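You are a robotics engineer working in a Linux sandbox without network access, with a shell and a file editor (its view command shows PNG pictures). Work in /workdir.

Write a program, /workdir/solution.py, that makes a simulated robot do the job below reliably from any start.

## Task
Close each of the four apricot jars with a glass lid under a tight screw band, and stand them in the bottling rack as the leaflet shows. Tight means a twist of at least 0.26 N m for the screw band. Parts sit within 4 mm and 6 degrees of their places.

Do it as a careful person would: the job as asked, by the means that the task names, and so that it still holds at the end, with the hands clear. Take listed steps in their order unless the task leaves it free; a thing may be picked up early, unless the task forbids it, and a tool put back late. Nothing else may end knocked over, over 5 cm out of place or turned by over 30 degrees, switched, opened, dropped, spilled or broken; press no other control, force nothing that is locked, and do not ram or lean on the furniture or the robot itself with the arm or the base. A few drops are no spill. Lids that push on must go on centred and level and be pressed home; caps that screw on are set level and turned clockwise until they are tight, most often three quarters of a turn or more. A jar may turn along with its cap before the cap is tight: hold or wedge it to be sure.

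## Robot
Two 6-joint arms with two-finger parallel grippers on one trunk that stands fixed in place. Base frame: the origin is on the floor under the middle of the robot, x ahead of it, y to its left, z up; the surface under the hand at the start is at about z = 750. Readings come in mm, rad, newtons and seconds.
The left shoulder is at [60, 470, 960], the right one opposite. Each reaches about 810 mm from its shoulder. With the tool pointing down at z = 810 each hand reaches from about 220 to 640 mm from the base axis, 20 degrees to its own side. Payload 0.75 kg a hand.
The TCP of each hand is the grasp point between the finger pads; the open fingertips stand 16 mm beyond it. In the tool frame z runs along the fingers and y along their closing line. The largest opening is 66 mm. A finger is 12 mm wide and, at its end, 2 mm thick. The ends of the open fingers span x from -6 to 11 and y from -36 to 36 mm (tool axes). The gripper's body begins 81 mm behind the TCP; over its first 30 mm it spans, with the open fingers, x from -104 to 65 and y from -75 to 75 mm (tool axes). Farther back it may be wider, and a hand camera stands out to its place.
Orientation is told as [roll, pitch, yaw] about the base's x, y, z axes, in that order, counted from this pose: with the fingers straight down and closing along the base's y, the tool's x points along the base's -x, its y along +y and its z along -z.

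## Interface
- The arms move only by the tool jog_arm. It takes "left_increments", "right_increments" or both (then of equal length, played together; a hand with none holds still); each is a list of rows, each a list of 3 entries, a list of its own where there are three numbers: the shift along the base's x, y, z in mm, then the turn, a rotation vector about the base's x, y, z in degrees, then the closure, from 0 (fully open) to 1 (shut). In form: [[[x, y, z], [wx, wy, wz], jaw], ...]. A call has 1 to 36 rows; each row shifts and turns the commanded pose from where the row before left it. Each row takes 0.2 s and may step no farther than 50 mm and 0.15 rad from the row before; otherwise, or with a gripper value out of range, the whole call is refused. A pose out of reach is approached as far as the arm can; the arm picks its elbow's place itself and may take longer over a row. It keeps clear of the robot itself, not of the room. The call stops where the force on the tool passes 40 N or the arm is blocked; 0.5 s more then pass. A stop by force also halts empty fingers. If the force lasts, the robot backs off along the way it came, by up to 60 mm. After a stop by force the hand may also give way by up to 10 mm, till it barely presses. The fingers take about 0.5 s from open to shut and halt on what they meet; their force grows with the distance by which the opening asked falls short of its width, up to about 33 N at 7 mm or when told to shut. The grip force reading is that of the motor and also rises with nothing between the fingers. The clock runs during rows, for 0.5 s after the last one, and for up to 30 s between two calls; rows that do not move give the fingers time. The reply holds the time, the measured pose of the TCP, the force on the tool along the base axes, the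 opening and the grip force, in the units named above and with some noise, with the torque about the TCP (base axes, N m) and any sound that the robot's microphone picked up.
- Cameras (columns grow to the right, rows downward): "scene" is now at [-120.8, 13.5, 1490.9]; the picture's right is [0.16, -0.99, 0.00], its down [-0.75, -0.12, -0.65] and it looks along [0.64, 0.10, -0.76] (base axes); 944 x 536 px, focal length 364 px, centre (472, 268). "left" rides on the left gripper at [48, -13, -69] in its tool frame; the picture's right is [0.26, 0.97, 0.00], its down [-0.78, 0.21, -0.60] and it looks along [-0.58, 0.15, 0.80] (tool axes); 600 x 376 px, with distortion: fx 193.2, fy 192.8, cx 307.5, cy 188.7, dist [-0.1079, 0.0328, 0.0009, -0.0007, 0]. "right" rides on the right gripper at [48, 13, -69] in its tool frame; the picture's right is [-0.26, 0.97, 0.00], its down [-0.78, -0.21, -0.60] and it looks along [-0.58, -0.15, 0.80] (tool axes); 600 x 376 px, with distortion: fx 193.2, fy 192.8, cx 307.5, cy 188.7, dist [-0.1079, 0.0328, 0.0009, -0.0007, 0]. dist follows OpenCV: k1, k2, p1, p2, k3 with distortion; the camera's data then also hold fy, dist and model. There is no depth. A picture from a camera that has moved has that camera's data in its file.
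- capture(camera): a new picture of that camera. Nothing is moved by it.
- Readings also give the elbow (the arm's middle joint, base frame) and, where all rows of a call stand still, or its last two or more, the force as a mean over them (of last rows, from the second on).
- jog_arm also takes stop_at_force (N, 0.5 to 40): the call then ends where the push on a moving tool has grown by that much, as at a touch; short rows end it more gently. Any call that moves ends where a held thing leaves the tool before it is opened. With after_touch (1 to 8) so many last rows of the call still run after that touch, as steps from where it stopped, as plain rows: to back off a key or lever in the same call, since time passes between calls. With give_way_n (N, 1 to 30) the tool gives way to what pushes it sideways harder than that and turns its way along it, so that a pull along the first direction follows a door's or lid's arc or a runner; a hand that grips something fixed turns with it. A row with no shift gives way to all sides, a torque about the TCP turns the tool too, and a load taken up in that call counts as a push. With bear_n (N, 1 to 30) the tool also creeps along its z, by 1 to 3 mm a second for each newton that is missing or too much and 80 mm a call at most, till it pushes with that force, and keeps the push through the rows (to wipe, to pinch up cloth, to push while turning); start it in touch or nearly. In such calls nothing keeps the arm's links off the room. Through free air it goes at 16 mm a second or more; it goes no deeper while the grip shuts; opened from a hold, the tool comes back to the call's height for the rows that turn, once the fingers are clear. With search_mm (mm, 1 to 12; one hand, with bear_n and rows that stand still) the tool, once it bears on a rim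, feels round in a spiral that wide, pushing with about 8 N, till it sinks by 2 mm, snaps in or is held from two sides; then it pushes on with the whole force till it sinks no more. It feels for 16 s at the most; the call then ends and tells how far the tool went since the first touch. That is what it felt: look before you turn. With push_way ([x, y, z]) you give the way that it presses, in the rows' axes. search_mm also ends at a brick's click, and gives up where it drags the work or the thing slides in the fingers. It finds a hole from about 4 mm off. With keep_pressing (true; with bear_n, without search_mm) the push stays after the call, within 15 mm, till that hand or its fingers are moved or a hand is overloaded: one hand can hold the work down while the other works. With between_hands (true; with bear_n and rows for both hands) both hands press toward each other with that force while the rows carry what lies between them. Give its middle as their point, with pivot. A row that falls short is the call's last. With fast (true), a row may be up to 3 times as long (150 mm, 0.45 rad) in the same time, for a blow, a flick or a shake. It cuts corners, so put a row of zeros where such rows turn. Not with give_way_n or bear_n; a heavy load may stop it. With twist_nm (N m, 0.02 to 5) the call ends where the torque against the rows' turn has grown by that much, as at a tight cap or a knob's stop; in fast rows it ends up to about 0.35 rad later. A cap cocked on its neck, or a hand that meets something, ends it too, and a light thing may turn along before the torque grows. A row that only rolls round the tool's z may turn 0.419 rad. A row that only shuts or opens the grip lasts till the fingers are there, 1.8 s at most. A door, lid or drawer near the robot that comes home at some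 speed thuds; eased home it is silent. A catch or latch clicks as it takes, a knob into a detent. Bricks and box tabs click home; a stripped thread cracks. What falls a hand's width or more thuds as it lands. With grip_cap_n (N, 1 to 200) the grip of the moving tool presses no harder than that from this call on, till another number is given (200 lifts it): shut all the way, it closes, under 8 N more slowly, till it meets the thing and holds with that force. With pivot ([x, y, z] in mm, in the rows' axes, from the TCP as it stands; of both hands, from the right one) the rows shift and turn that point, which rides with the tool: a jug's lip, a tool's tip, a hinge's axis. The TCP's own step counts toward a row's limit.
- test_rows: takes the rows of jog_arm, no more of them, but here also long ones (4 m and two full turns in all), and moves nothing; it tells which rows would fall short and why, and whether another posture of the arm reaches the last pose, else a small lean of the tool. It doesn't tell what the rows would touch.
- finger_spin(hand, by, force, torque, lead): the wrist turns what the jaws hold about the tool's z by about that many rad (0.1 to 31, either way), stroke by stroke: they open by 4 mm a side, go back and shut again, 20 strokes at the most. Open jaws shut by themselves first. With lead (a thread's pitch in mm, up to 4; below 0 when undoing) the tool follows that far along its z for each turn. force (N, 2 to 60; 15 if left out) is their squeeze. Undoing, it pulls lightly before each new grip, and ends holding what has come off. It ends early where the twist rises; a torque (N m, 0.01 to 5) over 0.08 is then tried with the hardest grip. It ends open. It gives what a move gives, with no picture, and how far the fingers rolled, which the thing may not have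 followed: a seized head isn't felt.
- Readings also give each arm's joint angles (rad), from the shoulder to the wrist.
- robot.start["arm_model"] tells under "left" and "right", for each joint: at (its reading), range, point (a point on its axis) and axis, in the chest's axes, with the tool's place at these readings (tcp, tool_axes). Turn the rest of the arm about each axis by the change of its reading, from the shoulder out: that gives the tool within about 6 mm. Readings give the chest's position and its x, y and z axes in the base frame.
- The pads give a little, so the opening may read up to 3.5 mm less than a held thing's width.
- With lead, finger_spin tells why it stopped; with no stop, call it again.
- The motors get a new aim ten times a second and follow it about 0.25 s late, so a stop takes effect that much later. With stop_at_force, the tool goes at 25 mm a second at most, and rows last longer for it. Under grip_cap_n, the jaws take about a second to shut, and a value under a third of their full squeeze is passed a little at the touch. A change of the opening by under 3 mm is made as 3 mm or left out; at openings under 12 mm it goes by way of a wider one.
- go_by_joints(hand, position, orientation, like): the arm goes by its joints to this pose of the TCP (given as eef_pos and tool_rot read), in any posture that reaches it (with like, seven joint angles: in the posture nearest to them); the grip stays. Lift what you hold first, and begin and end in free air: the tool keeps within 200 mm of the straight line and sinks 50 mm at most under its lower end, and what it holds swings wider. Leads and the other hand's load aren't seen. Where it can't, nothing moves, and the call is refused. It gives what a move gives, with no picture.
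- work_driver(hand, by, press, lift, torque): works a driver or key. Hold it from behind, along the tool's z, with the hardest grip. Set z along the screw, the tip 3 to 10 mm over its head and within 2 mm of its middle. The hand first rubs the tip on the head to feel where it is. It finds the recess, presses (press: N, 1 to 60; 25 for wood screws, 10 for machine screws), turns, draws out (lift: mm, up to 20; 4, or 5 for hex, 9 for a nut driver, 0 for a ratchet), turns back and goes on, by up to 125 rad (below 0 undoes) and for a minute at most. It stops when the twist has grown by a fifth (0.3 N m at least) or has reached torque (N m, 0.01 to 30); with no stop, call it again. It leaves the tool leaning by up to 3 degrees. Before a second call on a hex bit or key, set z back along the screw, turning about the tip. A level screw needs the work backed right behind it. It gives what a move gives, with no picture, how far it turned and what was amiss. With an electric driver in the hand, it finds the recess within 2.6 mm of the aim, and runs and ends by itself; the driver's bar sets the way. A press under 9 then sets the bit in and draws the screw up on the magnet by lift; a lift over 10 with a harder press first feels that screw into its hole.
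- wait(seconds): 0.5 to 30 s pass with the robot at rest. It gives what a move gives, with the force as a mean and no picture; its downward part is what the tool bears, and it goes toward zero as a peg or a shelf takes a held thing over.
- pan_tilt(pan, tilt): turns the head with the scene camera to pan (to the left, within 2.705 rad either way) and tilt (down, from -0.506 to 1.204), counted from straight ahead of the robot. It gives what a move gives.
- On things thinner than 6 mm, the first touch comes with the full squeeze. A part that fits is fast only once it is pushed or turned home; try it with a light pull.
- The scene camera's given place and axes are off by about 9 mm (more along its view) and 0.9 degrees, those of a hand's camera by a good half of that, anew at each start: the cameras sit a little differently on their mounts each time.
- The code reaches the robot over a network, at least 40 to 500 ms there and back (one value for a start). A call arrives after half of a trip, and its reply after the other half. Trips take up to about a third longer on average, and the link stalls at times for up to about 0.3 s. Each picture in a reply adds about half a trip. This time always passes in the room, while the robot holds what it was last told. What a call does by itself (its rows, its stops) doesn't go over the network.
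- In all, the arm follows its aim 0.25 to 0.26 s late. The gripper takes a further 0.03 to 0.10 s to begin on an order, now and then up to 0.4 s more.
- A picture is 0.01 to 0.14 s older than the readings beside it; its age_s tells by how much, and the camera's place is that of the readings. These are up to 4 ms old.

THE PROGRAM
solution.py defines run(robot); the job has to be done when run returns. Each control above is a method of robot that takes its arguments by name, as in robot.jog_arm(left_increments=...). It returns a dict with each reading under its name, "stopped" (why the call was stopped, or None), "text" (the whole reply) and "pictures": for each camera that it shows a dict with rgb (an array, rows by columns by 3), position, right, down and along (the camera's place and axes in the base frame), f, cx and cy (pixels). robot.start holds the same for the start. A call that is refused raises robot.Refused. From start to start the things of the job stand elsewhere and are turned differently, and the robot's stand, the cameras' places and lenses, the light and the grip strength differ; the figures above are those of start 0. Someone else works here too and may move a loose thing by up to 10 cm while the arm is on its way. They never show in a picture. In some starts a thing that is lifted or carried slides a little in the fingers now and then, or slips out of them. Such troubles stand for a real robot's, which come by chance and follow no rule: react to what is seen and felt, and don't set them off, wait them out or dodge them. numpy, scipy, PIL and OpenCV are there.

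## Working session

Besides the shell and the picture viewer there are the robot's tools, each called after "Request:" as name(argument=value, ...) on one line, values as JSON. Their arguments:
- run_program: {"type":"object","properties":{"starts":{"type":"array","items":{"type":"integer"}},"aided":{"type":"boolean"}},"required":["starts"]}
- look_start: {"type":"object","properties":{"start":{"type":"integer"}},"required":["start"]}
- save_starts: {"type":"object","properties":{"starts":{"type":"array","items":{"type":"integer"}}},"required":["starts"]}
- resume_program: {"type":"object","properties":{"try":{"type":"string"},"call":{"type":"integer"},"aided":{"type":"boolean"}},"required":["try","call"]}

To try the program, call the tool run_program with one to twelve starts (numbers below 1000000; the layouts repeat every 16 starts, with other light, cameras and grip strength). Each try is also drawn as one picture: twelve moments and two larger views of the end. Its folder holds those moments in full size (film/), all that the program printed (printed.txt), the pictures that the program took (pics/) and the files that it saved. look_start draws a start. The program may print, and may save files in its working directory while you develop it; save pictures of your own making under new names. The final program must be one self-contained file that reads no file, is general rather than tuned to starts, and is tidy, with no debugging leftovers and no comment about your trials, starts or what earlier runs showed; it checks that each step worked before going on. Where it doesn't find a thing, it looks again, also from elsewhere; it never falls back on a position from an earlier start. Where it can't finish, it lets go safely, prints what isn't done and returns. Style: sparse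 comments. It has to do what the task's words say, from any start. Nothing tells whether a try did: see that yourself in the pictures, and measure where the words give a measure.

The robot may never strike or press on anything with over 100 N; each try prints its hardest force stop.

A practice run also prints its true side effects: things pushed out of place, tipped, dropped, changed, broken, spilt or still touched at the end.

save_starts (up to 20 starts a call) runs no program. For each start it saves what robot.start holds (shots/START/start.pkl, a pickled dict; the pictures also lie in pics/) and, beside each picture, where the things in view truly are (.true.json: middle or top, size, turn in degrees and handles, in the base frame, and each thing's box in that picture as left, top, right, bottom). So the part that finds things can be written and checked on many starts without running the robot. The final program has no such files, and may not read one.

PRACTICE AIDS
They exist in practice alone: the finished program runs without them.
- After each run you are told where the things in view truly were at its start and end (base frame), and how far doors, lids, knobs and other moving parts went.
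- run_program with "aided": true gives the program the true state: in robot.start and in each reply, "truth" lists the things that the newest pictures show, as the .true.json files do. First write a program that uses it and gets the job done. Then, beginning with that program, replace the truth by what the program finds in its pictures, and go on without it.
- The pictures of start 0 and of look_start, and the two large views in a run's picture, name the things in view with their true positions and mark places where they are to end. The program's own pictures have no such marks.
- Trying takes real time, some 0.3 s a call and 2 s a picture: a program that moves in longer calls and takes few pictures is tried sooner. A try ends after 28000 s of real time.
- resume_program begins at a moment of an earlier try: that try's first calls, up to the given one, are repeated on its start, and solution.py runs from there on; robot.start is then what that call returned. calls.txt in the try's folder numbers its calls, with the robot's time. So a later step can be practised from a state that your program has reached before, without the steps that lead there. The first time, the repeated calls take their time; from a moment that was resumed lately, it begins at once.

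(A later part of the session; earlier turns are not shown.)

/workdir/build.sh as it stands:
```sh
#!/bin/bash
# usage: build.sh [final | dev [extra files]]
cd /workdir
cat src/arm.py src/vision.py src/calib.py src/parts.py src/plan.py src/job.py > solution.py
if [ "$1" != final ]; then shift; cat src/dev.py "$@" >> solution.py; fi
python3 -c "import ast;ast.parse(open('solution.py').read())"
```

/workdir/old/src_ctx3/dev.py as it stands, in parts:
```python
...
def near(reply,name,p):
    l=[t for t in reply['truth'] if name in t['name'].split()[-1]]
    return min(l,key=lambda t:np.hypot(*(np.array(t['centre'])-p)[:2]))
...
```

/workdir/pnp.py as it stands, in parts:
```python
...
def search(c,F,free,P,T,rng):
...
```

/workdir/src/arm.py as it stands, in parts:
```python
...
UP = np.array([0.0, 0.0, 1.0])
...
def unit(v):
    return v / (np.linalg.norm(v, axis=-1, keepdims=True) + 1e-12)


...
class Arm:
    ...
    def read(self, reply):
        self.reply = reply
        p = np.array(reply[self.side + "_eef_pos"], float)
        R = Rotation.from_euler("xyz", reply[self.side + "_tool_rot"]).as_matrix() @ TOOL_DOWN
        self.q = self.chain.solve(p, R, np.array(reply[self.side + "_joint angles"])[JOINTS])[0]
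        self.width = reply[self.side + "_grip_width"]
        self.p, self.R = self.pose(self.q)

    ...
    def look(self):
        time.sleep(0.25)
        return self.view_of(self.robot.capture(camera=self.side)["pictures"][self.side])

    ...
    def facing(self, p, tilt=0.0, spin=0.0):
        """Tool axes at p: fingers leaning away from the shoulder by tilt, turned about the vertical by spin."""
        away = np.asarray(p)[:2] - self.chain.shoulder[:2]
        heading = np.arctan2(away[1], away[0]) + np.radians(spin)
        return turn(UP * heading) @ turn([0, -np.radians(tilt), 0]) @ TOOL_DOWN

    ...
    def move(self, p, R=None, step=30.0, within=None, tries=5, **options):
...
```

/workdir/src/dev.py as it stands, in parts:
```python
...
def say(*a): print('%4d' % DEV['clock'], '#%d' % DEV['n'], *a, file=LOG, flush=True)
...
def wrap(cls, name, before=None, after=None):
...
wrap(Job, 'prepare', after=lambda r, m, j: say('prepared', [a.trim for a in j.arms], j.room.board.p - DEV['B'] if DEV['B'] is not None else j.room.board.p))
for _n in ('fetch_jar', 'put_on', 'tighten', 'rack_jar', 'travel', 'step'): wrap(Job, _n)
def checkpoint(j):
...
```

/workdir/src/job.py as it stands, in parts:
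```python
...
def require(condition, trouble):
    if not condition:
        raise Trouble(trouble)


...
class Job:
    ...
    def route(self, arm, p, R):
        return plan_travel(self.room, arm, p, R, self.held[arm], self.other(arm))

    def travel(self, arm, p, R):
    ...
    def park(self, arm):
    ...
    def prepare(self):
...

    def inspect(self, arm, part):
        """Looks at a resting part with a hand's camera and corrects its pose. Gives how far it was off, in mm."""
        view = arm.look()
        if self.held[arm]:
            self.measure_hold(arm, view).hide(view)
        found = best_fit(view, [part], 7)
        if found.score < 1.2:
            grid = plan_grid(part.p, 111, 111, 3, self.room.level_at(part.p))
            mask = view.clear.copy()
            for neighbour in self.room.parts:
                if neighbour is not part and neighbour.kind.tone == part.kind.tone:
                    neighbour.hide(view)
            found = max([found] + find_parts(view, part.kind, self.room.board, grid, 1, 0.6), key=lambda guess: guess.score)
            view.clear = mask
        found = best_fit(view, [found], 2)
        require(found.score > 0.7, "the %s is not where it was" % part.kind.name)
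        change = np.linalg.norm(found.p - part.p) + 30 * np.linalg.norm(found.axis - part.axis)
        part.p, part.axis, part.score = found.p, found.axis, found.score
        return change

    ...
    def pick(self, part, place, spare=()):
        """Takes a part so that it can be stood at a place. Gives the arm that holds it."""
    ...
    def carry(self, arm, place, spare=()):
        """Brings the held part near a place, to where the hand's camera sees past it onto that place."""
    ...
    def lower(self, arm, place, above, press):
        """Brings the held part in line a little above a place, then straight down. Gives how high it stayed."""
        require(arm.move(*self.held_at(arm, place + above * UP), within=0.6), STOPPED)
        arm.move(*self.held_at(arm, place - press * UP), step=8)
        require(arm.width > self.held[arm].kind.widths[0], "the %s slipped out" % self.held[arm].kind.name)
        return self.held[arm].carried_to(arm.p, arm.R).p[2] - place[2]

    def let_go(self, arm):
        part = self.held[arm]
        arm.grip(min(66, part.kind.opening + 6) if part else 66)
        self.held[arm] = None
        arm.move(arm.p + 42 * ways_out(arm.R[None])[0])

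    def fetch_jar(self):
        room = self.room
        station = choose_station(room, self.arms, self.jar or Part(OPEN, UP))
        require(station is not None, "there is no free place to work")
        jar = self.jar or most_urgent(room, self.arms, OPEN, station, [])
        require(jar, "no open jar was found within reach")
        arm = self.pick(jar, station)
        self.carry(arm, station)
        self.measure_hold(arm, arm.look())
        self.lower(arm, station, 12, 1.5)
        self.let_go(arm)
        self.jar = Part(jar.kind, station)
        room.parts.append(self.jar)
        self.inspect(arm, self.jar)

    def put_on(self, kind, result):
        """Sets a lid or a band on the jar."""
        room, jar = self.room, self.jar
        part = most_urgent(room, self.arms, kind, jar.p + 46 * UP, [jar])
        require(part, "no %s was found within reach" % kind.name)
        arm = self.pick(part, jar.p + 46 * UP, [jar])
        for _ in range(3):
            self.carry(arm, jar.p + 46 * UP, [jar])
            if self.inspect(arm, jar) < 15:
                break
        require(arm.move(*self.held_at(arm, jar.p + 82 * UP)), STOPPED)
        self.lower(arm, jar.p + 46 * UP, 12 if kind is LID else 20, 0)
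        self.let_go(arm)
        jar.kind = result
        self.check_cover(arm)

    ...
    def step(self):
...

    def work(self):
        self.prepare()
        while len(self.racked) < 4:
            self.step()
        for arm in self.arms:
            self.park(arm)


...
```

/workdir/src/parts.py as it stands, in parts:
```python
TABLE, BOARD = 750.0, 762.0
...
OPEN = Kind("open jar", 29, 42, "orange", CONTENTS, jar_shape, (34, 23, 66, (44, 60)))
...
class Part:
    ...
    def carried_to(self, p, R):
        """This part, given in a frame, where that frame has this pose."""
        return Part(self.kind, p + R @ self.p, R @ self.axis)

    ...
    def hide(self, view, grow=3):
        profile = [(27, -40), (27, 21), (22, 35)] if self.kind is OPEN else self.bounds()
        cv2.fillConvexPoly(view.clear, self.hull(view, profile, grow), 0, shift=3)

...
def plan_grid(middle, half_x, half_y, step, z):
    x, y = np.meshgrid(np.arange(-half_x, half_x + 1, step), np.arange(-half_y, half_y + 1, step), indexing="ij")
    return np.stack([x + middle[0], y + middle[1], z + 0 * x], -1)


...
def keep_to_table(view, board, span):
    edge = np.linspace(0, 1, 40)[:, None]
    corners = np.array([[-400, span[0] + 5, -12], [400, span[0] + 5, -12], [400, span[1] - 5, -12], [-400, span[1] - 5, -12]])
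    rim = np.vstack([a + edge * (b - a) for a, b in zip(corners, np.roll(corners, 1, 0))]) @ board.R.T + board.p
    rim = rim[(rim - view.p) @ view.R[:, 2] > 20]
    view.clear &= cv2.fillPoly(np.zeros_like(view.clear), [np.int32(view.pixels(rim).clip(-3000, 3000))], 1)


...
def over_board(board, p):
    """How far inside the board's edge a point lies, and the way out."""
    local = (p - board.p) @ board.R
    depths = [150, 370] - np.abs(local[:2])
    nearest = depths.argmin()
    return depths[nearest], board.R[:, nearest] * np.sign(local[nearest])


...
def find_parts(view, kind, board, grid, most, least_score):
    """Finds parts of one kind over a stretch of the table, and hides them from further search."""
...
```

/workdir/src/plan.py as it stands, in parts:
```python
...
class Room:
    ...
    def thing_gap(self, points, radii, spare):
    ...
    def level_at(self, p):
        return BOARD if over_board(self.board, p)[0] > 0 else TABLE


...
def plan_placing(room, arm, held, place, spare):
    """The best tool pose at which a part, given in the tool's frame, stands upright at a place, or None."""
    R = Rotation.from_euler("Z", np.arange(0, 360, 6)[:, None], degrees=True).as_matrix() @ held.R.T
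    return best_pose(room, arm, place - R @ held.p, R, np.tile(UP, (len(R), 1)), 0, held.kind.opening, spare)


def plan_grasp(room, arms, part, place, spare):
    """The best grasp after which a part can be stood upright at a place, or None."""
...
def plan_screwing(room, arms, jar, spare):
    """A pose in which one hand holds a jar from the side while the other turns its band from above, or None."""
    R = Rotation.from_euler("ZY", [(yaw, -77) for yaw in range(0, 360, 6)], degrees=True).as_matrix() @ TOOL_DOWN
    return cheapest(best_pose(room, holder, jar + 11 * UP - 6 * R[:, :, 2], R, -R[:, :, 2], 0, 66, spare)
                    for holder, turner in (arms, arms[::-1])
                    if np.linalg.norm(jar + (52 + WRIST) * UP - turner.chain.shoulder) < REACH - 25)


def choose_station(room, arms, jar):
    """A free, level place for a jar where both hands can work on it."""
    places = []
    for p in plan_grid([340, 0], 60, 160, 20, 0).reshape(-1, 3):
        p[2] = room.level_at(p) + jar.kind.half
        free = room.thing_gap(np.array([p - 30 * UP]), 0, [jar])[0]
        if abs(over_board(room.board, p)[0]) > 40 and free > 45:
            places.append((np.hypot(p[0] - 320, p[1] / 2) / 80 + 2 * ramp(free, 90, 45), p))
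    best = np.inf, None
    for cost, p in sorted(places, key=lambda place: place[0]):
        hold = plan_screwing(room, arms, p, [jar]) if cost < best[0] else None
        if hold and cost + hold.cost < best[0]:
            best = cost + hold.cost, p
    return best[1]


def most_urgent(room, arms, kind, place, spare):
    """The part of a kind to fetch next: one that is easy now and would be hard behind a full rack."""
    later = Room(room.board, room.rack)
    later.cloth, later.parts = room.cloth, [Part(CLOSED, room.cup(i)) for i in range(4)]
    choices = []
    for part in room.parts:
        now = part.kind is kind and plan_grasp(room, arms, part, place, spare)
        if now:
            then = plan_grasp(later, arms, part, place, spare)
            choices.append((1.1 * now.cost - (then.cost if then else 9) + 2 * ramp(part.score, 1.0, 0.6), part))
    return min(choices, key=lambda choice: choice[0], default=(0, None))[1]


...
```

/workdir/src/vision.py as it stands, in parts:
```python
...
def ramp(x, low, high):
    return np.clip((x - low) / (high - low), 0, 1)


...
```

```bash
cd /workdir; python3 - <<'E'
s=open('/workdir/src/job.py').read()
a=s.index("    def work(self):")
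s=s[:a]+'''    def put_down(self, arm):
        """Stands the held part on a free place, or failing that lowers it where it is."""
        part = self.held[arm].carried_to(arm.p, arm.R)
        if part.p[2] - part.kind.half > self.room.level_at(part.p) + 8:
            try:
                place = choose_rest(self.room, arm, self.held[arm])
                require(place is not None, "there is no free place")
                self.carry(arm, place)
                self.lower(arm, place, 12, 1)
            except Trouble:
                arm.move([*arm.p[:2], BOARD + 16], stop_at_force=12)
        if self.jar and self.held[arm].kind is self.jar.kind:
            self.jar = Part(self.jar.kind, self.held[arm].carried_to(arm.p, arm.R).p)
            self.jar.p[2] = self.room.level_at(self.jar.p) + self.jar.kind.half

    def hands_off(self):
        """Lets go of everything safely and clears the table."""
        for arm in sorted(self.arms, key=lambda arm: -arm.p[2]):
            arm.read(self.robot.wait(seconds=0.5))
            if self.held[arm] and arm.width > self.held[arm].kind.widths[0]:
                self.put_down(arm)
            if self.held[arm] or arm.p[2] < 900:
                self.let_go(arm)
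        for arm in self.arms:
            for _ in range(3):
                try:
                    self.park(arm)
                    break
                except Trouble:
                    inward = unit((arm.chain.shoulder - arm.p) * [1, 1, 0])
                    any(arm.move(arm.p + 40 * UP + back * inward) for back in (10, 40))

    def work(self):
        ready, troubles, in_a_row = False, [], 0
        while len(self.racked) < 4 and len(troubles) < 16 and in_a_row < 5:
            try:
                if not ready:
                    self.prepare()
                    ready = True
                self.room.whim = 0.25 * in_a_row
                self.step()
                in_a_row = 0
            except (Trouble, self.robot.Refused) as trouble:
                troubles.append(trouble)
                in_a_row += 1
                self.hands_off()
        self.hands_off()
        if len(self.racked) < 4:
            print("Not done: %d of the 4 jars are not closed and in the rack, because %s." % (4 - len(self.racked), troubles[-1]))


def run(robot):
    Job(robot).work()
'''
s=s.replace('''        jar = self.jar or most_urgent(room, self.arms, OPEN, station, [])
        require(jar, "no open jar was found within reach")
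''','''        jar = self.jar or self.choose(OPEN, station, [])
''')
s=s.replace('''        part = most_urgent(room, self.arms, kind, jar.p + 46 * UP, [jar])
        require(part, "no %s was found within reach" % kind.name)
        arm = self.pick(part, jar.p + 46 * UP, [jar])
''','''        arm = self.pick(self.choose(kind, jar.p + 46 * UP, [jar]), jar.p + 46 * UP, [jar])
''').replace('''        """Sets a lid or a band on the jar."""
        room, jar = self.room, self.jar
''','''        """Sets a lid or a band on the jar."""
        jar = self.jar
''')
s=s.replace('''    def inspect(self, arm, part):''','''    def search(self, kind):
        """Goes over the table with the hands' cameras. Gives each part of a kind that is new."""
        room = self.room
        for arm in self.arms:
            for x, y, spin in ((330, 100, 0), (500, 150, 0), (450, 400, -50), (400, 450, 30), (260, 200, -70)):
                p = np.array([x, y * arm.sign, 950.0])
                R = arm.facing(p, 10, spin * arm.sign)
                if not self.route(arm, p, R):
                    continue
                self.travel(arm, p, R)
                view = arm.look()
                keep_to_table(view, room.board, room.span)
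                for part in room.parts:
                    part.hide(view)
                for part in find_parts(view, kind, room.board, plan_grid(p, 260, 260, 4, BOARD), 2, 0.9):
                    if part.p[0] < room.board.p[0] + 260:
                        yield part
            self.park(arm)

    def choose(self, kind, place, spare):
        """The next part of a kind to fetch; where the head sees none, the hands look for one."""
        part = most_urgent(self.room, self.arms, kind, place, spare)
        for found in () if part else self.search(kind):
            self.room.parts.append(found)
            if plan_grasp(self.room, self.arms, found, place, spare):
                return found
        require(part, "no %s was found within reach" % kind.name)
        return part

    def inspect(self, arm, part):''')
open('/workdir/src/job.py','w').write(s)
s=open('/workdir/src/plan.py').read()
a=s.index("def choose_station"); b=s.index("def most_urgent")
s=s[:a]+'''def free_places(room, kind, near, spare):
    """Level places with room around them for a part, the best first, each with a cost."""
    places = []
    for p in plan_grid([360, 0], 80, 400, 20, 0).reshape(-1, 3):
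        p[2] = room.level_at(p) + kind.half
        free = room.thing_gap(np.array([p - (kind.half - 12) * UP]), 0, spare)[0]
        if abs(over_board(room.board, p)[0]) > 40 and free > 45:
            places.append((np.hypot(p[0] - near[0], (p[1] - near[1]) / 2) / 80 + 2 * ramp(free, 90, 45), p))
    return sorted(places, key=lambda place: place[0])


def choose_station(room, arms, jar):
    """A place for a jar where both hands can work on it."""
    best = np.inf, None
    for cost, p in free_places(room, OPEN, [320, 0], [jar]):
        hold = plan_screwing(room, arms, p, [jar]) if cost < best[0] and abs(p[1]) < 170 else None
        if hold and cost + hold.cost < best[0]:
            best = cost + hold.cost, p
    return best[1]


def choose_rest(room, arm, held):
    """A place out of the way where a hand can set down what it holds."""
    places = free_places(room, held.kind, [340, 200 * arm.sign], [])[:25]
    return next((p for _, p in places if plan_placing(room, arm, held, p, [])), None)


'''+s[b:]
open('/workdir/src/plan.py','w').write(s)
E
sed -i "s/'travel', 'step')/'travel', 'step', 'choose', 'put_down')/" src/dev.py
cat >> src/dev.py <<'E'
wrap(Job, 'hands_off', before=lambda j: say('hands off'))
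E
./build.sh dev
```

```text
(no output)
```

Request:
run_program(starts=[49,48,50,51], aided=true)

```text
start 49: the program ran to its end; ended at 621 s after 425 calls; force stops 0; side effects: none; picture: runs/032_start49/film.png
truly, at the start (base frame, mm): apricot preserve jar middle [614.0, 146.0, 804.0], turned 20.0 degrees; glass jar lid middle [537.0, 397.0, 760.0], turned 37.0 degrees; apricot preserve jar middle [713.0, -76.0, 804.0], turned -171.0 degrees; glass jar lid middle [454.0, -340.0, 772.0], turned 10.0 degrees; apricot preserve jar middle [432.0, 151.0, 804.0], turned 62.0 degrees; glass jar lid middle [575.0, 233.0, 772.0], turned 167.0 degrees; apricot preserve jar middle [434.0, -197.0, 804.0], turned 84.0 degrees; glass jar lid middle [603.0, -190.0, 772.0], turned 120.0 degrees; screw band middle [630.0, 320.0, 771.0], turned -90.0 degrees; screw band middle [615.0, -379.0, 771.0], turned -144.0 degrees; screw band middle [525.0, 320.0, 771.0], turned -90.0 degrees; screw band middle [710.0, -334.0, 771.0], turned 21.0 degrees; bottling rack middle [555.0, -10.0, 784.0], turned -90.0 degrees; bottling board middle [570.0, -10.0, 756.0], turned -90.0 degrees
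truly, at the end (base frame, mm): apricot preserve jar middle [614.0, 146.0, 804.0], turned 20.0 degrees; glass jar lid middle [537.0, 397.0, 760.0], turned 37.0 degrees; apricot preserve jar middle [605.0, -71.0, 808.0], turned -162.0 degrees; glass jar lid middle [605.0, -70.0, 854.0], turned 26.0 degrees; apricot preserve jar middle [510.0, 22.0, 820.0], turned 81.0 degrees; glass jar lid middle [459.0, 32.0, 815.0], turned -70.0 degrees; apricot preserve jar middle [434.0, -197.0, 804.0], turned 84.0 degrees; glass jar lid middle [603.0, -190.0, 772.0], turned 120.0 degrees; screw band middle [465.0, 30.0, 816.0], turned 52.0 degrees; screw band middle [605.0, -71.0, 853.0], turned 113.0 degrees; screw band middle [525.0, 320.0, 771.0], turned -90.0 degrees; screw band middle [710.0, -334.0, 771.0], turned 21.0 degrees; khaki shorts middle [591.0, -523.0, 783.0], its own corners (two of the hem, then the upper outer ends) [[601.0, -478.0, 751.0], [472.0, -487.0, 751.0], [473.0, -591.0, 756.0], [621.0, -617.0, 752.0]], the middle of its top edge [515.0, -544.0, 751.0], 18% lying open
Not done: 3 of the 4 jars are not closed and in the rack, because the open jar is not where it was.

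start 48: the program ran to its end; ended at 492 s after 367 calls; force stops 1, the hardest at 40 N; side effects: none; picture: runs/032_start48/film.png
truly, at the start (base frame, mm): apricot preserve jar middle [492.0, 302.0, 804.0], turned -167.0 degrees; glass jar lid middle [521.0, 137.0, 772.0], turned 156.0 degrees; apricot preserve jar middle [652.0, -60.0, 804.0], turned 72.0 degrees; glass jar lid middle [398.0, -313.0, 772.0], turned -3.0 degrees; apricot preserve jar middle [420.0, 106.0, 804.0], turned -159.0 degrees; glass jar lid middle [441.0, 184.0, 772.0], turned -3.0 degrees; apricot preserve jar middle [434.0, -220.0, 804.0], turned 111.0 degrees; glass jar lid middle [501.0, -313.0, 772.0], turned 86.0 degrees; screw band middle [580.0, 270.0, 771.0], turned -90.0 degrees; screw band middle [682.0, -205.0, 768.0], turned 56.0 degrees; screw band middle [381.0, 272.0, 771.0], turned -125.0 degrees; screw band middle [664.0, -331.0, 771.0], turned -120.0 degrees; bottling rack middle [505.0, -60.0, 784.0], turned -90.0 degrees; bottling board middle [520.0, -60.0, 756.0], turned -90.0 degrees
truly, at the end (base frame, mm): apricot preserve jar middle [549.0, -14.0, 808.0], turned -171.0 degrees; glass jar lid middle [549.0, -14.0, 854.0], turned 150.0 degrees; apricot preserve jar middle [551.0, -104.0, 808.0], turned 74.0 degrees; glass jar lid middle [551.0, -103.0, 854.0], turned -2.0 degrees; apricot preserve jar middle [420.0, 106.0, 804.0], turned -159.0 degrees; glass jar lid middle [441.0, 184.0, 772.0], turned -3.0 degrees; apricot preserve jar middle [434.0, -220.0, 804.0], turned 111.0 degrees; glass jar lid middle [501.0, -313.0, 772.0], turned 86.0 degrees; screw band middle [551.0, -104.0, 853.0], turned 124.0 degrees;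 screw band middle [682.0, -205.0, 768.0], turned 56.0 degrees; screw band middle [549.0, -14.0, 853.0], turned 137.0 degrees; screw band middle [664.0, -331.0, 771.0], turned -120.0 degrees; khaki shorts middle [541.0, -573.0, 783.0], its own corners (two of the hem, then the upper outer ends) [[551.0, -528.0, 751.0], [422.0, -537.0, 751.0], [423.0, -641.0, 756.0], [571.0, -667.0, 752.0]], the middle of its top edge [465.0, -594.0, 751.0], 18% lying open
Not done: 3 of the 4 jars are not closed and in the rack, because the closed jar is not where it was.

start 50: the program ran to its end; ended at 912 s after 544 calls; force stops 0; side effects: none; picture: runs/032_start50/film.png
truly, at the start (base frame, mm): apricot preserve jar middle [618.0, 385.0, 804.0], turned -75.0 degrees; glass jar lid middle [384.0, 437.0, 772.0], turned -29.0 degrees; apricot preserve jar middle [556.0, -89.0, 804.0], turned -27.0 degrees; glass jar lid middle [601.0, -178.0, 772.0], turned 38.0 degrees; apricot preserve jar middle [378.0, 325.0, 804.0], turned -151.0 degrees; glass jar lid middle [533.0, 396.0, 772.0], turned -113.0 degrees; apricot preserve jar middle [661.0, 122.0, 804.0], turned 64.0 degrees; glass jar lid middle [387.0, -11.0, 772.0], turned -76.0 degrees; screw band middle [580.0, 470.0, 771.0], turned -90.0 degrees; screw band middle [402.0, -209.0, 771.0], turned -152.0 degrees; screw band middle [424.0, 524.0, 767.0], turned -108.0 degrees; screw band middle [509.0, -194.0, 771.0], turned 0.0 degrees; bottling rack middle [505.0, 140.0, 784.0], turned -90.0 degrees; bottling board middle [520.0, 140.0, 756.0], turned -90.0 degrees; khaki shorts middle [541.0, -374.0, 783.0], its own corners (two of the hem, then the upper outer ends) [[551.0, -328.0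, 751.0], [422.0, -337.0, 751.0], [423.0, -441.0, 756.0], [571.0, -467.0, 752.0]], the middle of its top edge [465.0, -394.0, 751.0], 18% lying open
truly, at the end (base frame, mm): apricot preserve jar middle [461.0, 96.0, 808.0], turned -104.0 degrees; glass jar lid middle [461.0, 95.0, 854.0], turned -67.0 degrees; apricot preserve jar middle [298.0, -2.0, 792.0], turned -9.0 degrees; glass jar lid middle [378.0, 10.0, 772.0], turned 81.0 degrees; apricot preserve jar middle [550.0, 185.0, 808.0], turned -165.0 degrees; glass jar lid middle [550.0, 186.0, 854.0], turned -148.0 degrees; apricot preserve jar middle [550.0, 96.0, 808.0], turned 55.0 degrees; glass jar lid middle [550.0, 97.0, 854.0], turned -55.0 degrees; screw band middle [461.0, 96.0, 853.0], turned 105.0 degrees; screw band middle [550.0, 185.0, 852.0], turned 16.0 degrees; screw band middle [424.0, 524.0, 767.0], turned -108.0 degrees; screw band middle [550.0, 96.0, 848.0], turned -125.0 degrees; khaki shorts middle [541.0, -374.0, 783.0], its own corners (two of the hem, then the upper outer ends) [[551.0, -328.0, 751.0], [422.0, -337.0, 751.0], [423.0, -441.0, 756.0], [571.0, -467.0, 752.0]], the middle of its top edge [465.0, -394.0, 751.0], 18% lying open
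Not done: 1 of the 4 jars are not closed and in the rack, because there is no free place to work.

start 51: the program ran to its end; ended at 557 s after 411 calls; force stops 0; side effects: none; picture: runs/032_start51/film.png
truly, at the start (base frame, mm): apricot preserve jar middle [636.0, 257.0, 804.0], turned 3.0 degrees; glass jar lid middle [573.0, 502.0, 760.0], turned -84.0 degrees; apricot preserve jar middle [667.0, -163.0, 804.0], turned -160.0 degrees; glass jar lid middle [463.0, -155.0, 772.0], turned -91.0 degrees; apricot preserve jar middle [475.0, 250.0, 804.0], turned -90.0 degrees; glass jar lid middle [508.0, 329.0, 772.0], turned -135.0 degrees; apricot preserve jar middle [475.0, -70.0, 804.0], turned -90.0 degrees; glass jar lid middle [595.0, -75.0, 772.0], turned -124.0 degrees; screw band middle [580.0, 420.0, 771.0], turned -90.0 degrees; screw band middle [382.0, -204.0, 771.0], turned 55.0 degrees; screw band middle [474.0, 457.0, 771.0], turned -44.0 degrees; screw band middle [501.0, -266.0, 771.0], turned -72.0 degrees; bottling rack middle [505.0, 90.0, 784.0], turned -90.0 degrees; bottling board middle [520.0, 90.0, 756.0], turned -90.0 degrees
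truly, at the end (base frame, mm): apricot preserve jar middle [693.0, 297.0, 784.0], turned -21.0 degrees; glass jar lid middle [573.0, 502.0, 760.0], turned -84.0 degrees; apricot preserve jar middle [720.0, -167.0, 779.0], turned -90.0 degrees; glass jar lid middle [549.0, 133.0, 854.0], turned -54.0 degrees; apricot preserve jar middle [549.0, 41.0, 808.0], turned -101.0 degrees; glass jar lid middle [548.0, 40.0, 854.0], turned -147.0 degrees; apricot preserve jar middle [548.0, 133.0, 808.0], turned -54.0 degrees; glass jar lid middle [595.0, -75.0, 772.0], turned -124.0 degrees; screw band middle [580.0, 420.0, 771.0], turned -90.0 degrees; screw band middle [549.0, 41.0, 853.0], turned 10.0 degrees; screw band middle [548.0, 133.0, 853.0], turned 179.0 degrees; screw band middle [501.0, -266.0, 771.0], turned -72.0 degrees; khaki shorts middle [541.0, -424.0, 783.0], its own corners (two of the hem, then the upper outer ends) [[551.0, -378.0, 751.0], [422.0, -387.0, 751.0], [423.0, -491.0, 756.0], [571.0, -517.0, 752.0]], the middle of its top edge [465.0, -444.0, 751.0], 18% lying open
Not done: 2 of the 4 jars are not closed and in the rack, because the open jar is not where it was.
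```

```bash
cd /workdir; ls; wc -l src/*.py; ls runs | tail -8
```

```text
base.py
build.sh
fv.py
geo.py
kin.py
last.sh
lay.py
lib.py
mf.py
mont.py
old
ortho.py
p5.py
p6.py
p7.py
p8.py
p9.py
pics
pnp.py
res.sh
runs
shots
solution.py
src
start0
t.py
tab.py
tcal.py
tf.py
tfar.py
tk.py
tp.py
tplan.py
tq.py
ts.py
tt.py
v.py
  236 src/arm.py
  103 src/calib.py
   81 src/dev.py
  453 src/job.py
  276 src/parts.py
  220 src/plan.py
  185 src/vision.py
 1554 total
028_start49
029_start49
030_start49
031_start49
032_start48
032_start49
032_start50
032_start51
```

```bash
cd /workdir; cat src/job.py
```

```text
class Trouble(Exception):
    """A step did not work out."""


def require(condition, trouble):
    if not condition:
        raise Trouble(trouble)


STOPPED = "the arm was stopped"
STAGES = [OPEN, LIDDED, BANDED, CLOSED]


class Job:
    def __init__(self, robot):
        self.robot = robot
        self.arms = [Arm(robot, "left"), Arm(robot, "right")]
        self.held = {arm: None for arm in self.arms}
        self.room = self.eye = self.jar = None
        self.racked = set()
        self.strength = 10.5

    def other(self, arm):
        return self.arms[1 - self.arms.index(arm)]

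    def route(self, arm, p, R):
        return plan_travel(self.room, arm, p, R, self.held[arm], self.other(arm))

    def travel(self, arm, p, R):
        plan = self.route(arm, p, R)
        require(plan, "no clear way for the %s arm" % arm.side)
        rise, route, fall = plan
        require(not rise or arm.move(arm.p + rise * UP), STOPPED)
        for goal in route:
            require(arm.swing(goal), STOPPED)
        require(not fall or arm.move(p, R), STOPPED)

    def park(self, arm):
        p = arm.chain.shoulder + [250, 120 * arm.sign, 40]
        if np.linalg.norm(arm.p - p) < 40:
            return
        if self.room:
            self.travel(arm, p, arm.facing(p))
        else:
            require(arm.swing(arm.posture(p, arm.facing(p))), STOPPED)

    def scene_view(self):
        time.sleep(0.25)
        view = View(self.robot.capture(camera="scene")["pictures"]["scene"])
        if self.eye:
            view.p, view.R = self.eye
            view.balance(board_colour(view, self.room.board))
        return view

    def find_fixtures(self):
        for pan, tilt in ((0, 0.85), (0.25, 0.75), (-0.25, 0.75), (0, 0.95)):
            self.robot.pan_tilt(pan=pan, tilt=tilt)
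            view = self.scene_view()
            board, board_share = find_board(view)
            rack, rack_share = find_rack(view, board)
            if min(board_share, rack_share) > 0.45:
                self.room, self.eye = Room(board, rack), (view.p, view.R)
                self.room.span = table_span(view, board)
                return
        raise Trouble("the board and the rack were not found")

    def calibration_views(self, arm):
        """Pictures of the board and the rack from varied postures of one arm."""
        board, rack, side = self.room.board, self.room.rack.p, arm.sign
        corner, far, near = (board.p + board.R @ [x, y * side, 0] for x, y in ((-110, 300), (100, 300), (-150, 60)))
        views = []
        for target, tilt, spin, z in ((corner, 0, 0, 925), (far, 20, 0, 915), (corner, 15, -70, 930), (rack, 25, -70, 930),
                                      (near, 0, -130, 925), (rack, 0, 0, 1010), (rack, 30, 0, 915), (rack, 25, 70, 930),
                                      (near, 0, 135, 920), (rack, 48, 20, 915), (rack, 65, 0, 915)):
            R = arm.facing(target, tilt, spin * side)
            ray, eye = R @ [-0.28, 0.07 * side, 0.96], R @ arm.mount[0]
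            p = target - eye + ray * max((z - target[2] + eye[2]) / ray[2], -330) * [1, 1, 0]
            p[2] = z
            inward = unit((arm.chain.shoulder - p) * [1, 1, 0])
            p = next((p + s * inward for s in range(0, 400, 20) if arm.posture(p + s * inward, R) is not None), None)
            if p is not None and self.route(arm, p, R):
                self.travel(arm, p, R)
                views.append(arm.look())
        self.park(arm)
        return views

    def prepare(self):
        self.room = self.eye = None
        for arm in self.arms:
            self.park(arm)
        self.find_fixtures()
        self.survey()
        fixtures = [self.room.board, self.room.rack]
        views = [view for arm in self.arms for view in self.calibration_views(arm)]
        require(np.median(calibrate(self.arms, views, fixtures)) > 0.4, "the arms could not be calibrated")
        for arm in self.arms:
            arm.read(arm.reply)
        view = self.scene_view()
        sight(view, fixtures, 12, 1, (12, 8, 6, 4, 3, 2.5), 10)
        self.eye = view.p, view.R

    def in_rack(self):
        return [Part(CLOSED, self.room.cup(i)) for i in self.racked]

    def check_rack(self, view):
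        """Follows the rack if someone has moved it."""
        mask, rack = view.clear.copy(), self.room.rack
        for jar in self.in_rack():
            jar.hide(view)
        share = settle(view, Fixture(rack_shape, rack.p, rack.R), 2, 1, (3, 2.5))
        if share < 0.35:
            view.clear = mask.copy()
            found, better = find_rack(view, self.room.board)
            if better > share + 0.1 and np.linalg.norm(found.p - rack.p) > 6:
                self.room.rack = found
        view.clear = mask

    def survey(self):
        """Finds everything anew, with both arms out of the way."""
        for arm in self.arms:
            self.park(arm)
        room, view = self.room, self.scene_view()
        grid = plan_grid([room.board.p[0] - 40, room.board.p[1]], 320, 640, 4, BOARD)
        keep_to_table(view, room.board, room.span)
        room.cloth = find_cloth(view, grid)
        self.check_rack(view)
        room.parts = self.in_rack()
        for jar in room.parts:
            jar.hide(view)
        if self.jar:
            here = best_fit(view, [self.jar], 6)
            if here.score < 0.6 or np.linalg.norm(here.p - self.jar.p) > 10:
                found = find_parts(view, self.jar.kind, room.board, grid, 1, 0.6) if self.jar.kind.cover else []
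                self.jar = found[0] if found else None
        if self.jar:
            room.parts.append(self.jar)
            self.jar.hide(view)
        stage = STAGES.index(self.jar.kind) if self.jar else -1
        missing = {kind: 4 - len(self.racked) - (stage >= used) for kind, used in ((OPEN, 0), (BAND, 2), (LID, 1))}
        for least_score in (1.0, 0.6):
            for kind in missing:
                found = find_parts(view, kind, room.board, grid, missing[kind], least_score)
                missing[kind] -= len(found)
                room.parts += found

    def search(self, kind):
        """Goes over the table with the hands' cameras. Gives each part of a kind that is new."""
        room = self.room
        for arm in self.arms:
            for x, y, spin in ((330, 100, 0), (500, 150, 0), (450, 400, -50), (400, 450, 30), (260, 200, -70)):
                p = np.array([x, y * arm.sign, 950.0])
                R = arm.facing(p, 10, spin * arm.sign)
                if not self.route(arm, p, R):
                    continue
                self.travel(arm, p, R)
                view = arm.look()
                keep_to_table(view, room.board, room.span)
                for part in room.parts:
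                    part.hide(view)
                for part in find_parts(view, kind, room.board, plan_grid(p, 260, 260, 4, BOARD), 2, 0.9):
                    if part.p[0] < room.board.p[0] + 260:
                        yield part
            self.park(arm)

    def choose(self, kind, place, spare):
        """The next part of a kind to fetch; where the head sees none, the hands look for one."""
        part = most_urgent(self.room, self.arms, kind, place, spare)
        for found in () if part else self.search(kind):
            self.room.parts.append(found)
            if plan_grasp(self.room, self.arms, found, place, spare):
                return found
        require(part, "no %s was found within reach" % kind.name)
        return part

    def inspect(self, arm, part):
        """Looks at a resting part with a hand's camera and corrects its pose. Gives how far it was off, in mm."""
        view = arm.look()
        if self.held[arm]:
            self.measure_hold(arm, view).hide(view)
        found = best_fit(view, [part], 7)
        if found.score < 1.2:
            grid = plan_grid(part.p, 111, 111, 3, self.room.level_at(part.p))
            mask = view.clear.copy()
            for neighbour in self.room.parts:
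                if neighbour is not part and neighbour.kind.tone == part.kind.tone:
                    neighbour.hide(view)
            found = max([found] + find_parts(view, part.kind, self.room.board, grid, 1, 0.6), key=lambda guess: guess.score)
            view.clear = mask
        found = best_fit(view, [found], 2)
        require(found.score > 0.7, "the %s is not where it was" % part.kind.name)
        change = np.linalg.norm(found.p - part.p) + 30 * np.linalg.norm(found.axis - part.axis)
        part.p, part.axis, part.score = found.p, found.axis, found.score
        return change

    def measure_hold(self, arm, view):
        """Finds how the held part sits in the fingers, where it may slide and pivot. Gives it in the base frame."""
        part = self.held[arm].carried_to(arm.p, arm.R)
        require(arm.width > part.kind.widths[0], "the %s slipped out" % part.kind.name)

        def fit(guess, slide, degrees, blur, doubt):
            about_pads = np.kron(np.eye(2), arm.R.T) @ carried(guess.kind.contact * guess.axis)
            play = np.array([slide, 0.5, slide, 0.3, np.radians(degrees) * LEVER, 0.3])
            found = guess.fitted(view, about_pads.T @ np.diag(play ** -2) @ about_pads, blur)
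            found.score -= doubt
            return found

        guesses = [fit(part, 0.25, 0.1, 2, 0), fit(part, 3, 0.1, 6, 0.06)]
        guesses += [fit(part.pivoted(arm.R[:, 1], angle), 2, 6, 4, 0.12) for angle in np.radians(np.arange(-30, 31, 10))]
        found = max(guesses, key=lambda guess: guess.score)
        if found.score > 0.7:
            self.held[arm], part = in_frame(found, arm.p, arm.R), found
        return part

    def pick(self, part, place, spare=()):
        """Takes a part so that it can be stood at a place. Gives the arm that holds it."""
        room, kind = self.room, part.kind
        for _ in range(4):
            grasp = plan_grasp(room, self.arms, part, place, spare)
            require(grasp, "the %s is out of reach" % kind.name)
            arm, planned = grasp.arm, Part(kind, part.p, part.axis)
            self.park(self.other(arm))
            if abs(arm.width - kind.opening) > 2:
                arm.grip(kind.opening)
            self.travel(arm, grasp.p + 55 * grasp.way, grasp.R)
            if self.inspect(arm, part) > 9:
                continue
            R = turn(cross(planned.axis, part.axis)) @ grasp.R
            offset = R @ grasp.R.T @ (grasp.p - planned.p)
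            require(arm.move(part.p + offset + 24 * grasp.way, R, within=1.2), STOPPED)
            if self.inspect(arm, part) < 5:
                break
            arm.move(arm.p + 30 * grasp.way)
        else:
            raise Trouble("the %s keeps moving" % kind.name)
        goal = part.p + offset
        arm.move(goal + 6 * grasp.way, R, step=12)
        arm.move(goal, R, within=1.0, tries=3)
        require(np.linalg.norm(arm.p - goal) < 5, "the fingers did not get round the %s" % kind.name)
        require(kind.widths[0] < arm.grip(0) < kind.widths[1], "the fingers missed the %s" % kind.name)
        self.held[arm] = in_frame(part, arm.p, arm.R)
        self.held[arm].p[1] = 0
        room.parts.remove(part)
        self.lift(arm, part)
        self.measure_hold(arm, arm.look())
        return arm

    def lift(self, arm, part):
        """The shoulder can't raise a jar at full stretch, so that is drawn nearer on its way up."""
        start, shift = arm.p, 0
        needed = 48 * (abs(arm.chain.weight(arm.q)[1]) - self.strength) * (part.kind in STAGES)
        inward = unit((arm.chain.shoulder - part.p) * [1, 1, 0])
        for share, angle in [(s, a) for s in (0.4, 0.6, 0.8, 1) for a in np.radians([55, -55, 40, -40, 20, -20, 0])]:
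            way = turn(UP * angle) @ inward * share * needed / np.cos(angle)
            if needed > 0 and self.room.thing_gap(part.p - 30 * UP + np.outer([0.5, 0.75, 1], way), 29, ()).min() > 8:
                shift = way
        require(arm.move(start + shift + 35 * UP, step=12 if needed > 0 else 30), STOPPED)
        if arm.p[2] < start[2] + 12:
            self.strength -= 0.4
            raise Trouble("the %s could not be lifted" % part.kind.name)

    def held_at(self, arm, place):
        """The tool pose nearest to the present one at which the held part stands upright at a place."""
        R = axes_along(arm.R @ self.held[arm].axis).T @ arm.R
        return place - R @ self.held[arm].p, R

    def carry(self, arm, place, spare=()):
        """Brings the held part near a place, to where the hand's camera sees past it onto that place."""
        held = self.held[arm]
        placing = plan_placing(self.room, arm, held, place, spare)
        require(placing, "the %s can't be set down there" % held.kind.name)
        views = [(placing.p + height * UP, placing.R) for height in (50, 40)]
        if held.kind in (LID, BAND):
            lean = np.arccos(-placing.R[2, 2])
            axes = [placing.R @ turn([0, -max(np.radians(tilt) - lean, 0), 0]) for tilt in (20, 30, 10, 40)]
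            views = [(place - R @ [38, 0, 68], R) for R in axes]
        for p, R in views:
            if self.route(arm, p, R):
                return self.travel(arm, p, R)
        raise Trouble("no clear way for the %s" % held.kind.name)

    def lower(self, arm, place, above, press):
        """Brings the held part in line a little above a place, then straight down. Gives how high it stayed."""
        require(arm.move(*self.held_at(arm, place + above * UP), within=0.6), STOPPED)
        arm.move(*self.held_at(arm, place - press * UP), step=8)
        require(arm.width > self.held[arm].kind.widths[0], "the %s slipped out" % self.held[arm].kind.name)
        return self.held[arm].carried_to(arm.p, arm.R).p[2] - place[2]

    def let_go(self, arm):
        part = self.held[arm]
        arm.grip(min(66, part.kind.opening + 6) if part else 66)
        self.held[arm] = None
        arm.move(arm.p + 42 * ways_out(arm.R[None])[0])

    def fetch_jar(self):
        room = self.room
        station = choose_station(room, self.arms, self.jar or Part(OPEN, UP))
        require(station is not None, "there is no free place to work")
        jar = self.jar or self.choose(OPEN, station, [])
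        arm = self.pick(jar, station)
        self.carry(arm, station)
        self.measure_hold(arm, arm.look())
        self.lower(arm, station, 12, 1.5)
        self.let_go(arm)
        self.jar = Part(jar.kind, station)
        room.parts.append(self.jar)
        self.inspect(arm, self.jar)

    def put_on(self, kind, result):
        """Sets a lid or a band on the jar."""
        jar = self.jar
        arm = self.pick(self.choose(kind, jar.p + 46 * UP, [jar]), jar.p + 46 * UP, [jar])
        for _ in range(3):
            self.carry(arm, jar.p + 46 * UP, [jar])
            if self.inspect(arm, jar) < 15:
                break
        require(arm.move(*self.held_at(arm, jar.p + 82 * UP)), STOPPED)
        self.lower(arm, jar.p + 46 * UP, 12 if kind is LID else 20, 0)
        self.let_go(arm)
        jar.kind = result
        self.check_cover(arm)

    def check_cover(self, arm):
        view, cover = arm.look(), self.jar.cover()
        return max((cover.fitted(view, freedom(5, 3, 6), blur) for blur in (3, 8)), key=lambda guess: guess.score)

    def tighten(self):
        room, jar = self.room, self.jar
        hold = plan_screwing(room, self.arms, jar.p, [jar])
        holder, turner = hold.arm, self.other(hold.arm)
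        offset = hold.p - jar.p
        holder.grip(66)
        self.travel(holder, hold.p + 55 * hold.way + 12 * UP, hold.R)
        require(self.inspect(holder, jar) < 15, "the jar was moved")
        require(holder.move(jar.p + offset + 28 * hold.way, hold.R, within=0.8), STOPPED)
        require(holder.move(jar.p + offset, hold.R, step=12, within=1), STOPPED)
        require(holder.grip(0) > 52, "the fingers missed the jar")
        toward = (jar.p - turner.chain.shoulder)[:2]
        clear = np.degrees(np.arctan2(*-hold.way[1::-1]) - np.arctan2(*toward[::-1]))
        first = np.clip((clear + 180) % 360 - 180, -100, 100) + 60
        R = turner.facing(jar.p, 0, first)
        turner.read(holder.reply)
        turner.grip(66)
        self.travel(turner, jar.p + 100 * UP, R)
        self.inspect(turner, jar)
        turner.move(jar.p + 80 * UP, R, within=0.8)
        turned = 0
        while turned < 900:
            turner.move(jar.p + max(52, 57 - turned / 90) * UP, R, step=12, within=1)
            require(turner.grip(0) > 52, "the fingers missed the band")
            turner.move(turner.p - 4 * UP)
            start = turner.q[5]
            tight = not turner.roll(-120, twist_nm=0.3)
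            turned += np.degrees(abs(turner.q[5] - start))
            turner.move(turner.p + 2 * UP)
            turner.grip(66)
            if tight:
                break
            turner.roll(np.degrees(abs(turner.q[5] - start)))
        turner.move(turner.p + 45 * UP)
        jar.kind = CLOSED
        self.check_cover(turner)
        holder.read(turner.reply)
        holder.grip(66)
        holder.move(holder.p + 50 * hold.way)
        self.park(turner)

    def rack_jar(self):
        room, jar = self.room, self.jar
        cup = min(set(range(4)) - self.racked)
        arm = self.pick(jar, room.cup(cup))
        self.carry(arm, room.cup(cup))
        view = arm.look()
        self.measure_hold(arm, view).hide(view)
        for other in self.in_rack():
            other.hide(view)
        settle(view, room.rack, 3, 1, (8, 6, 4, 3, 2.5))
        require(self.lower(arm, room.cup(cup), 36, 1) < 8, "the jar did not go into its cup")
        self.let_go(arm)
        jar.p = room.cup(cup)
        room.parts.append(jar)
        self.check_cover(arm)
        self.racked.add(cup)
        self.jar = None

    def step(self):
        self.survey()
        jar = self.jar
        if jar and jar.kind is CLOSED:
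            self.rack_jar()
        elif not jar or jar.tilt > 5 or not plan_screwing(self.room, self.arms, jar.p, [jar]):
            self.fetch_jar()
        elif jar.kind is OPEN:
            self.put_on(LID, LIDDED)
        elif jar.kind is LIDDED:
            self.put_on(BAND, BANDED)
        else:
            self.tighten()

    def put_down(self, arm):
        """Stands the held part on a free place, or failing that lowers it where it is."""
        part = self.held[arm].carried_to(arm.p, arm.R)
        if part.p[2] - part.kind.half > self.room.level_at(part.p) + 8:
            try:
                place = choose_rest(self.room, arm, self.held[arm])
                require(place is not None, "there is no free place")
                self.carry(arm, place)
                self.lower(arm, place, 12, 1)
            except Trouble:
                arm.move([*arm.p[:2], BOARD + 16], stop_at_force=12)
        if self.jar and self.held[arm].kind is self.jar.kind:
            self.jar = Part(self.jar.kind, self.held[arm].carried_to(arm.p, arm.R).p)
            self.jar.p[2] = self.room.level_at(self.jar.p) + self.jar.kind.half

    def hands_off(self):
        """Lets go of everything safely and clears the table."""
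        for arm in sorted(self.arms, key=lambda arm: -arm.p[2]):
            arm.read(self.robot.wait(seconds=0.5))
            if self.held[arm] and arm.width > self.held[arm].kind.widths[0]:
                self.put_down(arm)
            if self.held[arm] or arm.p[2] < 900:
                self.let_go(arm)
        for arm in self.arms:
            for _ in range(3):
                try:
                    self.park(arm)
                    break
                except Trouble:
                    inward = unit((arm.chain.shoulder - arm.p) * [1, 1, 0])
                    any(arm.move(arm.p + 40 * UP + back * inward) for back in (10, 40))

    def work(self):
        ready, troubles, in_a_row = False, [], 0
        while len(self.racked) < 4 and len(troubles) < 16 and in_a_row < 5:
            try:
                if not ready:
                    self.prepare()
                    ready = True
                self.room.whim = 0.25 * in_a_row
                self.step()
                in_a_row = 0
            except (Trouble, self.robot.Refused) as trouble:
                troubles.append(trouble)
                in_a_row += 1
                self.hands_off()
        self.hands_off()
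        if len(self.racked) < 4:
            print("Not done: %d of the 4 jars are not closed and in the rack, because %s." % (4 - len(self.racked), troubles[-1]))


def run(robot):
    Job(robot).work()
```

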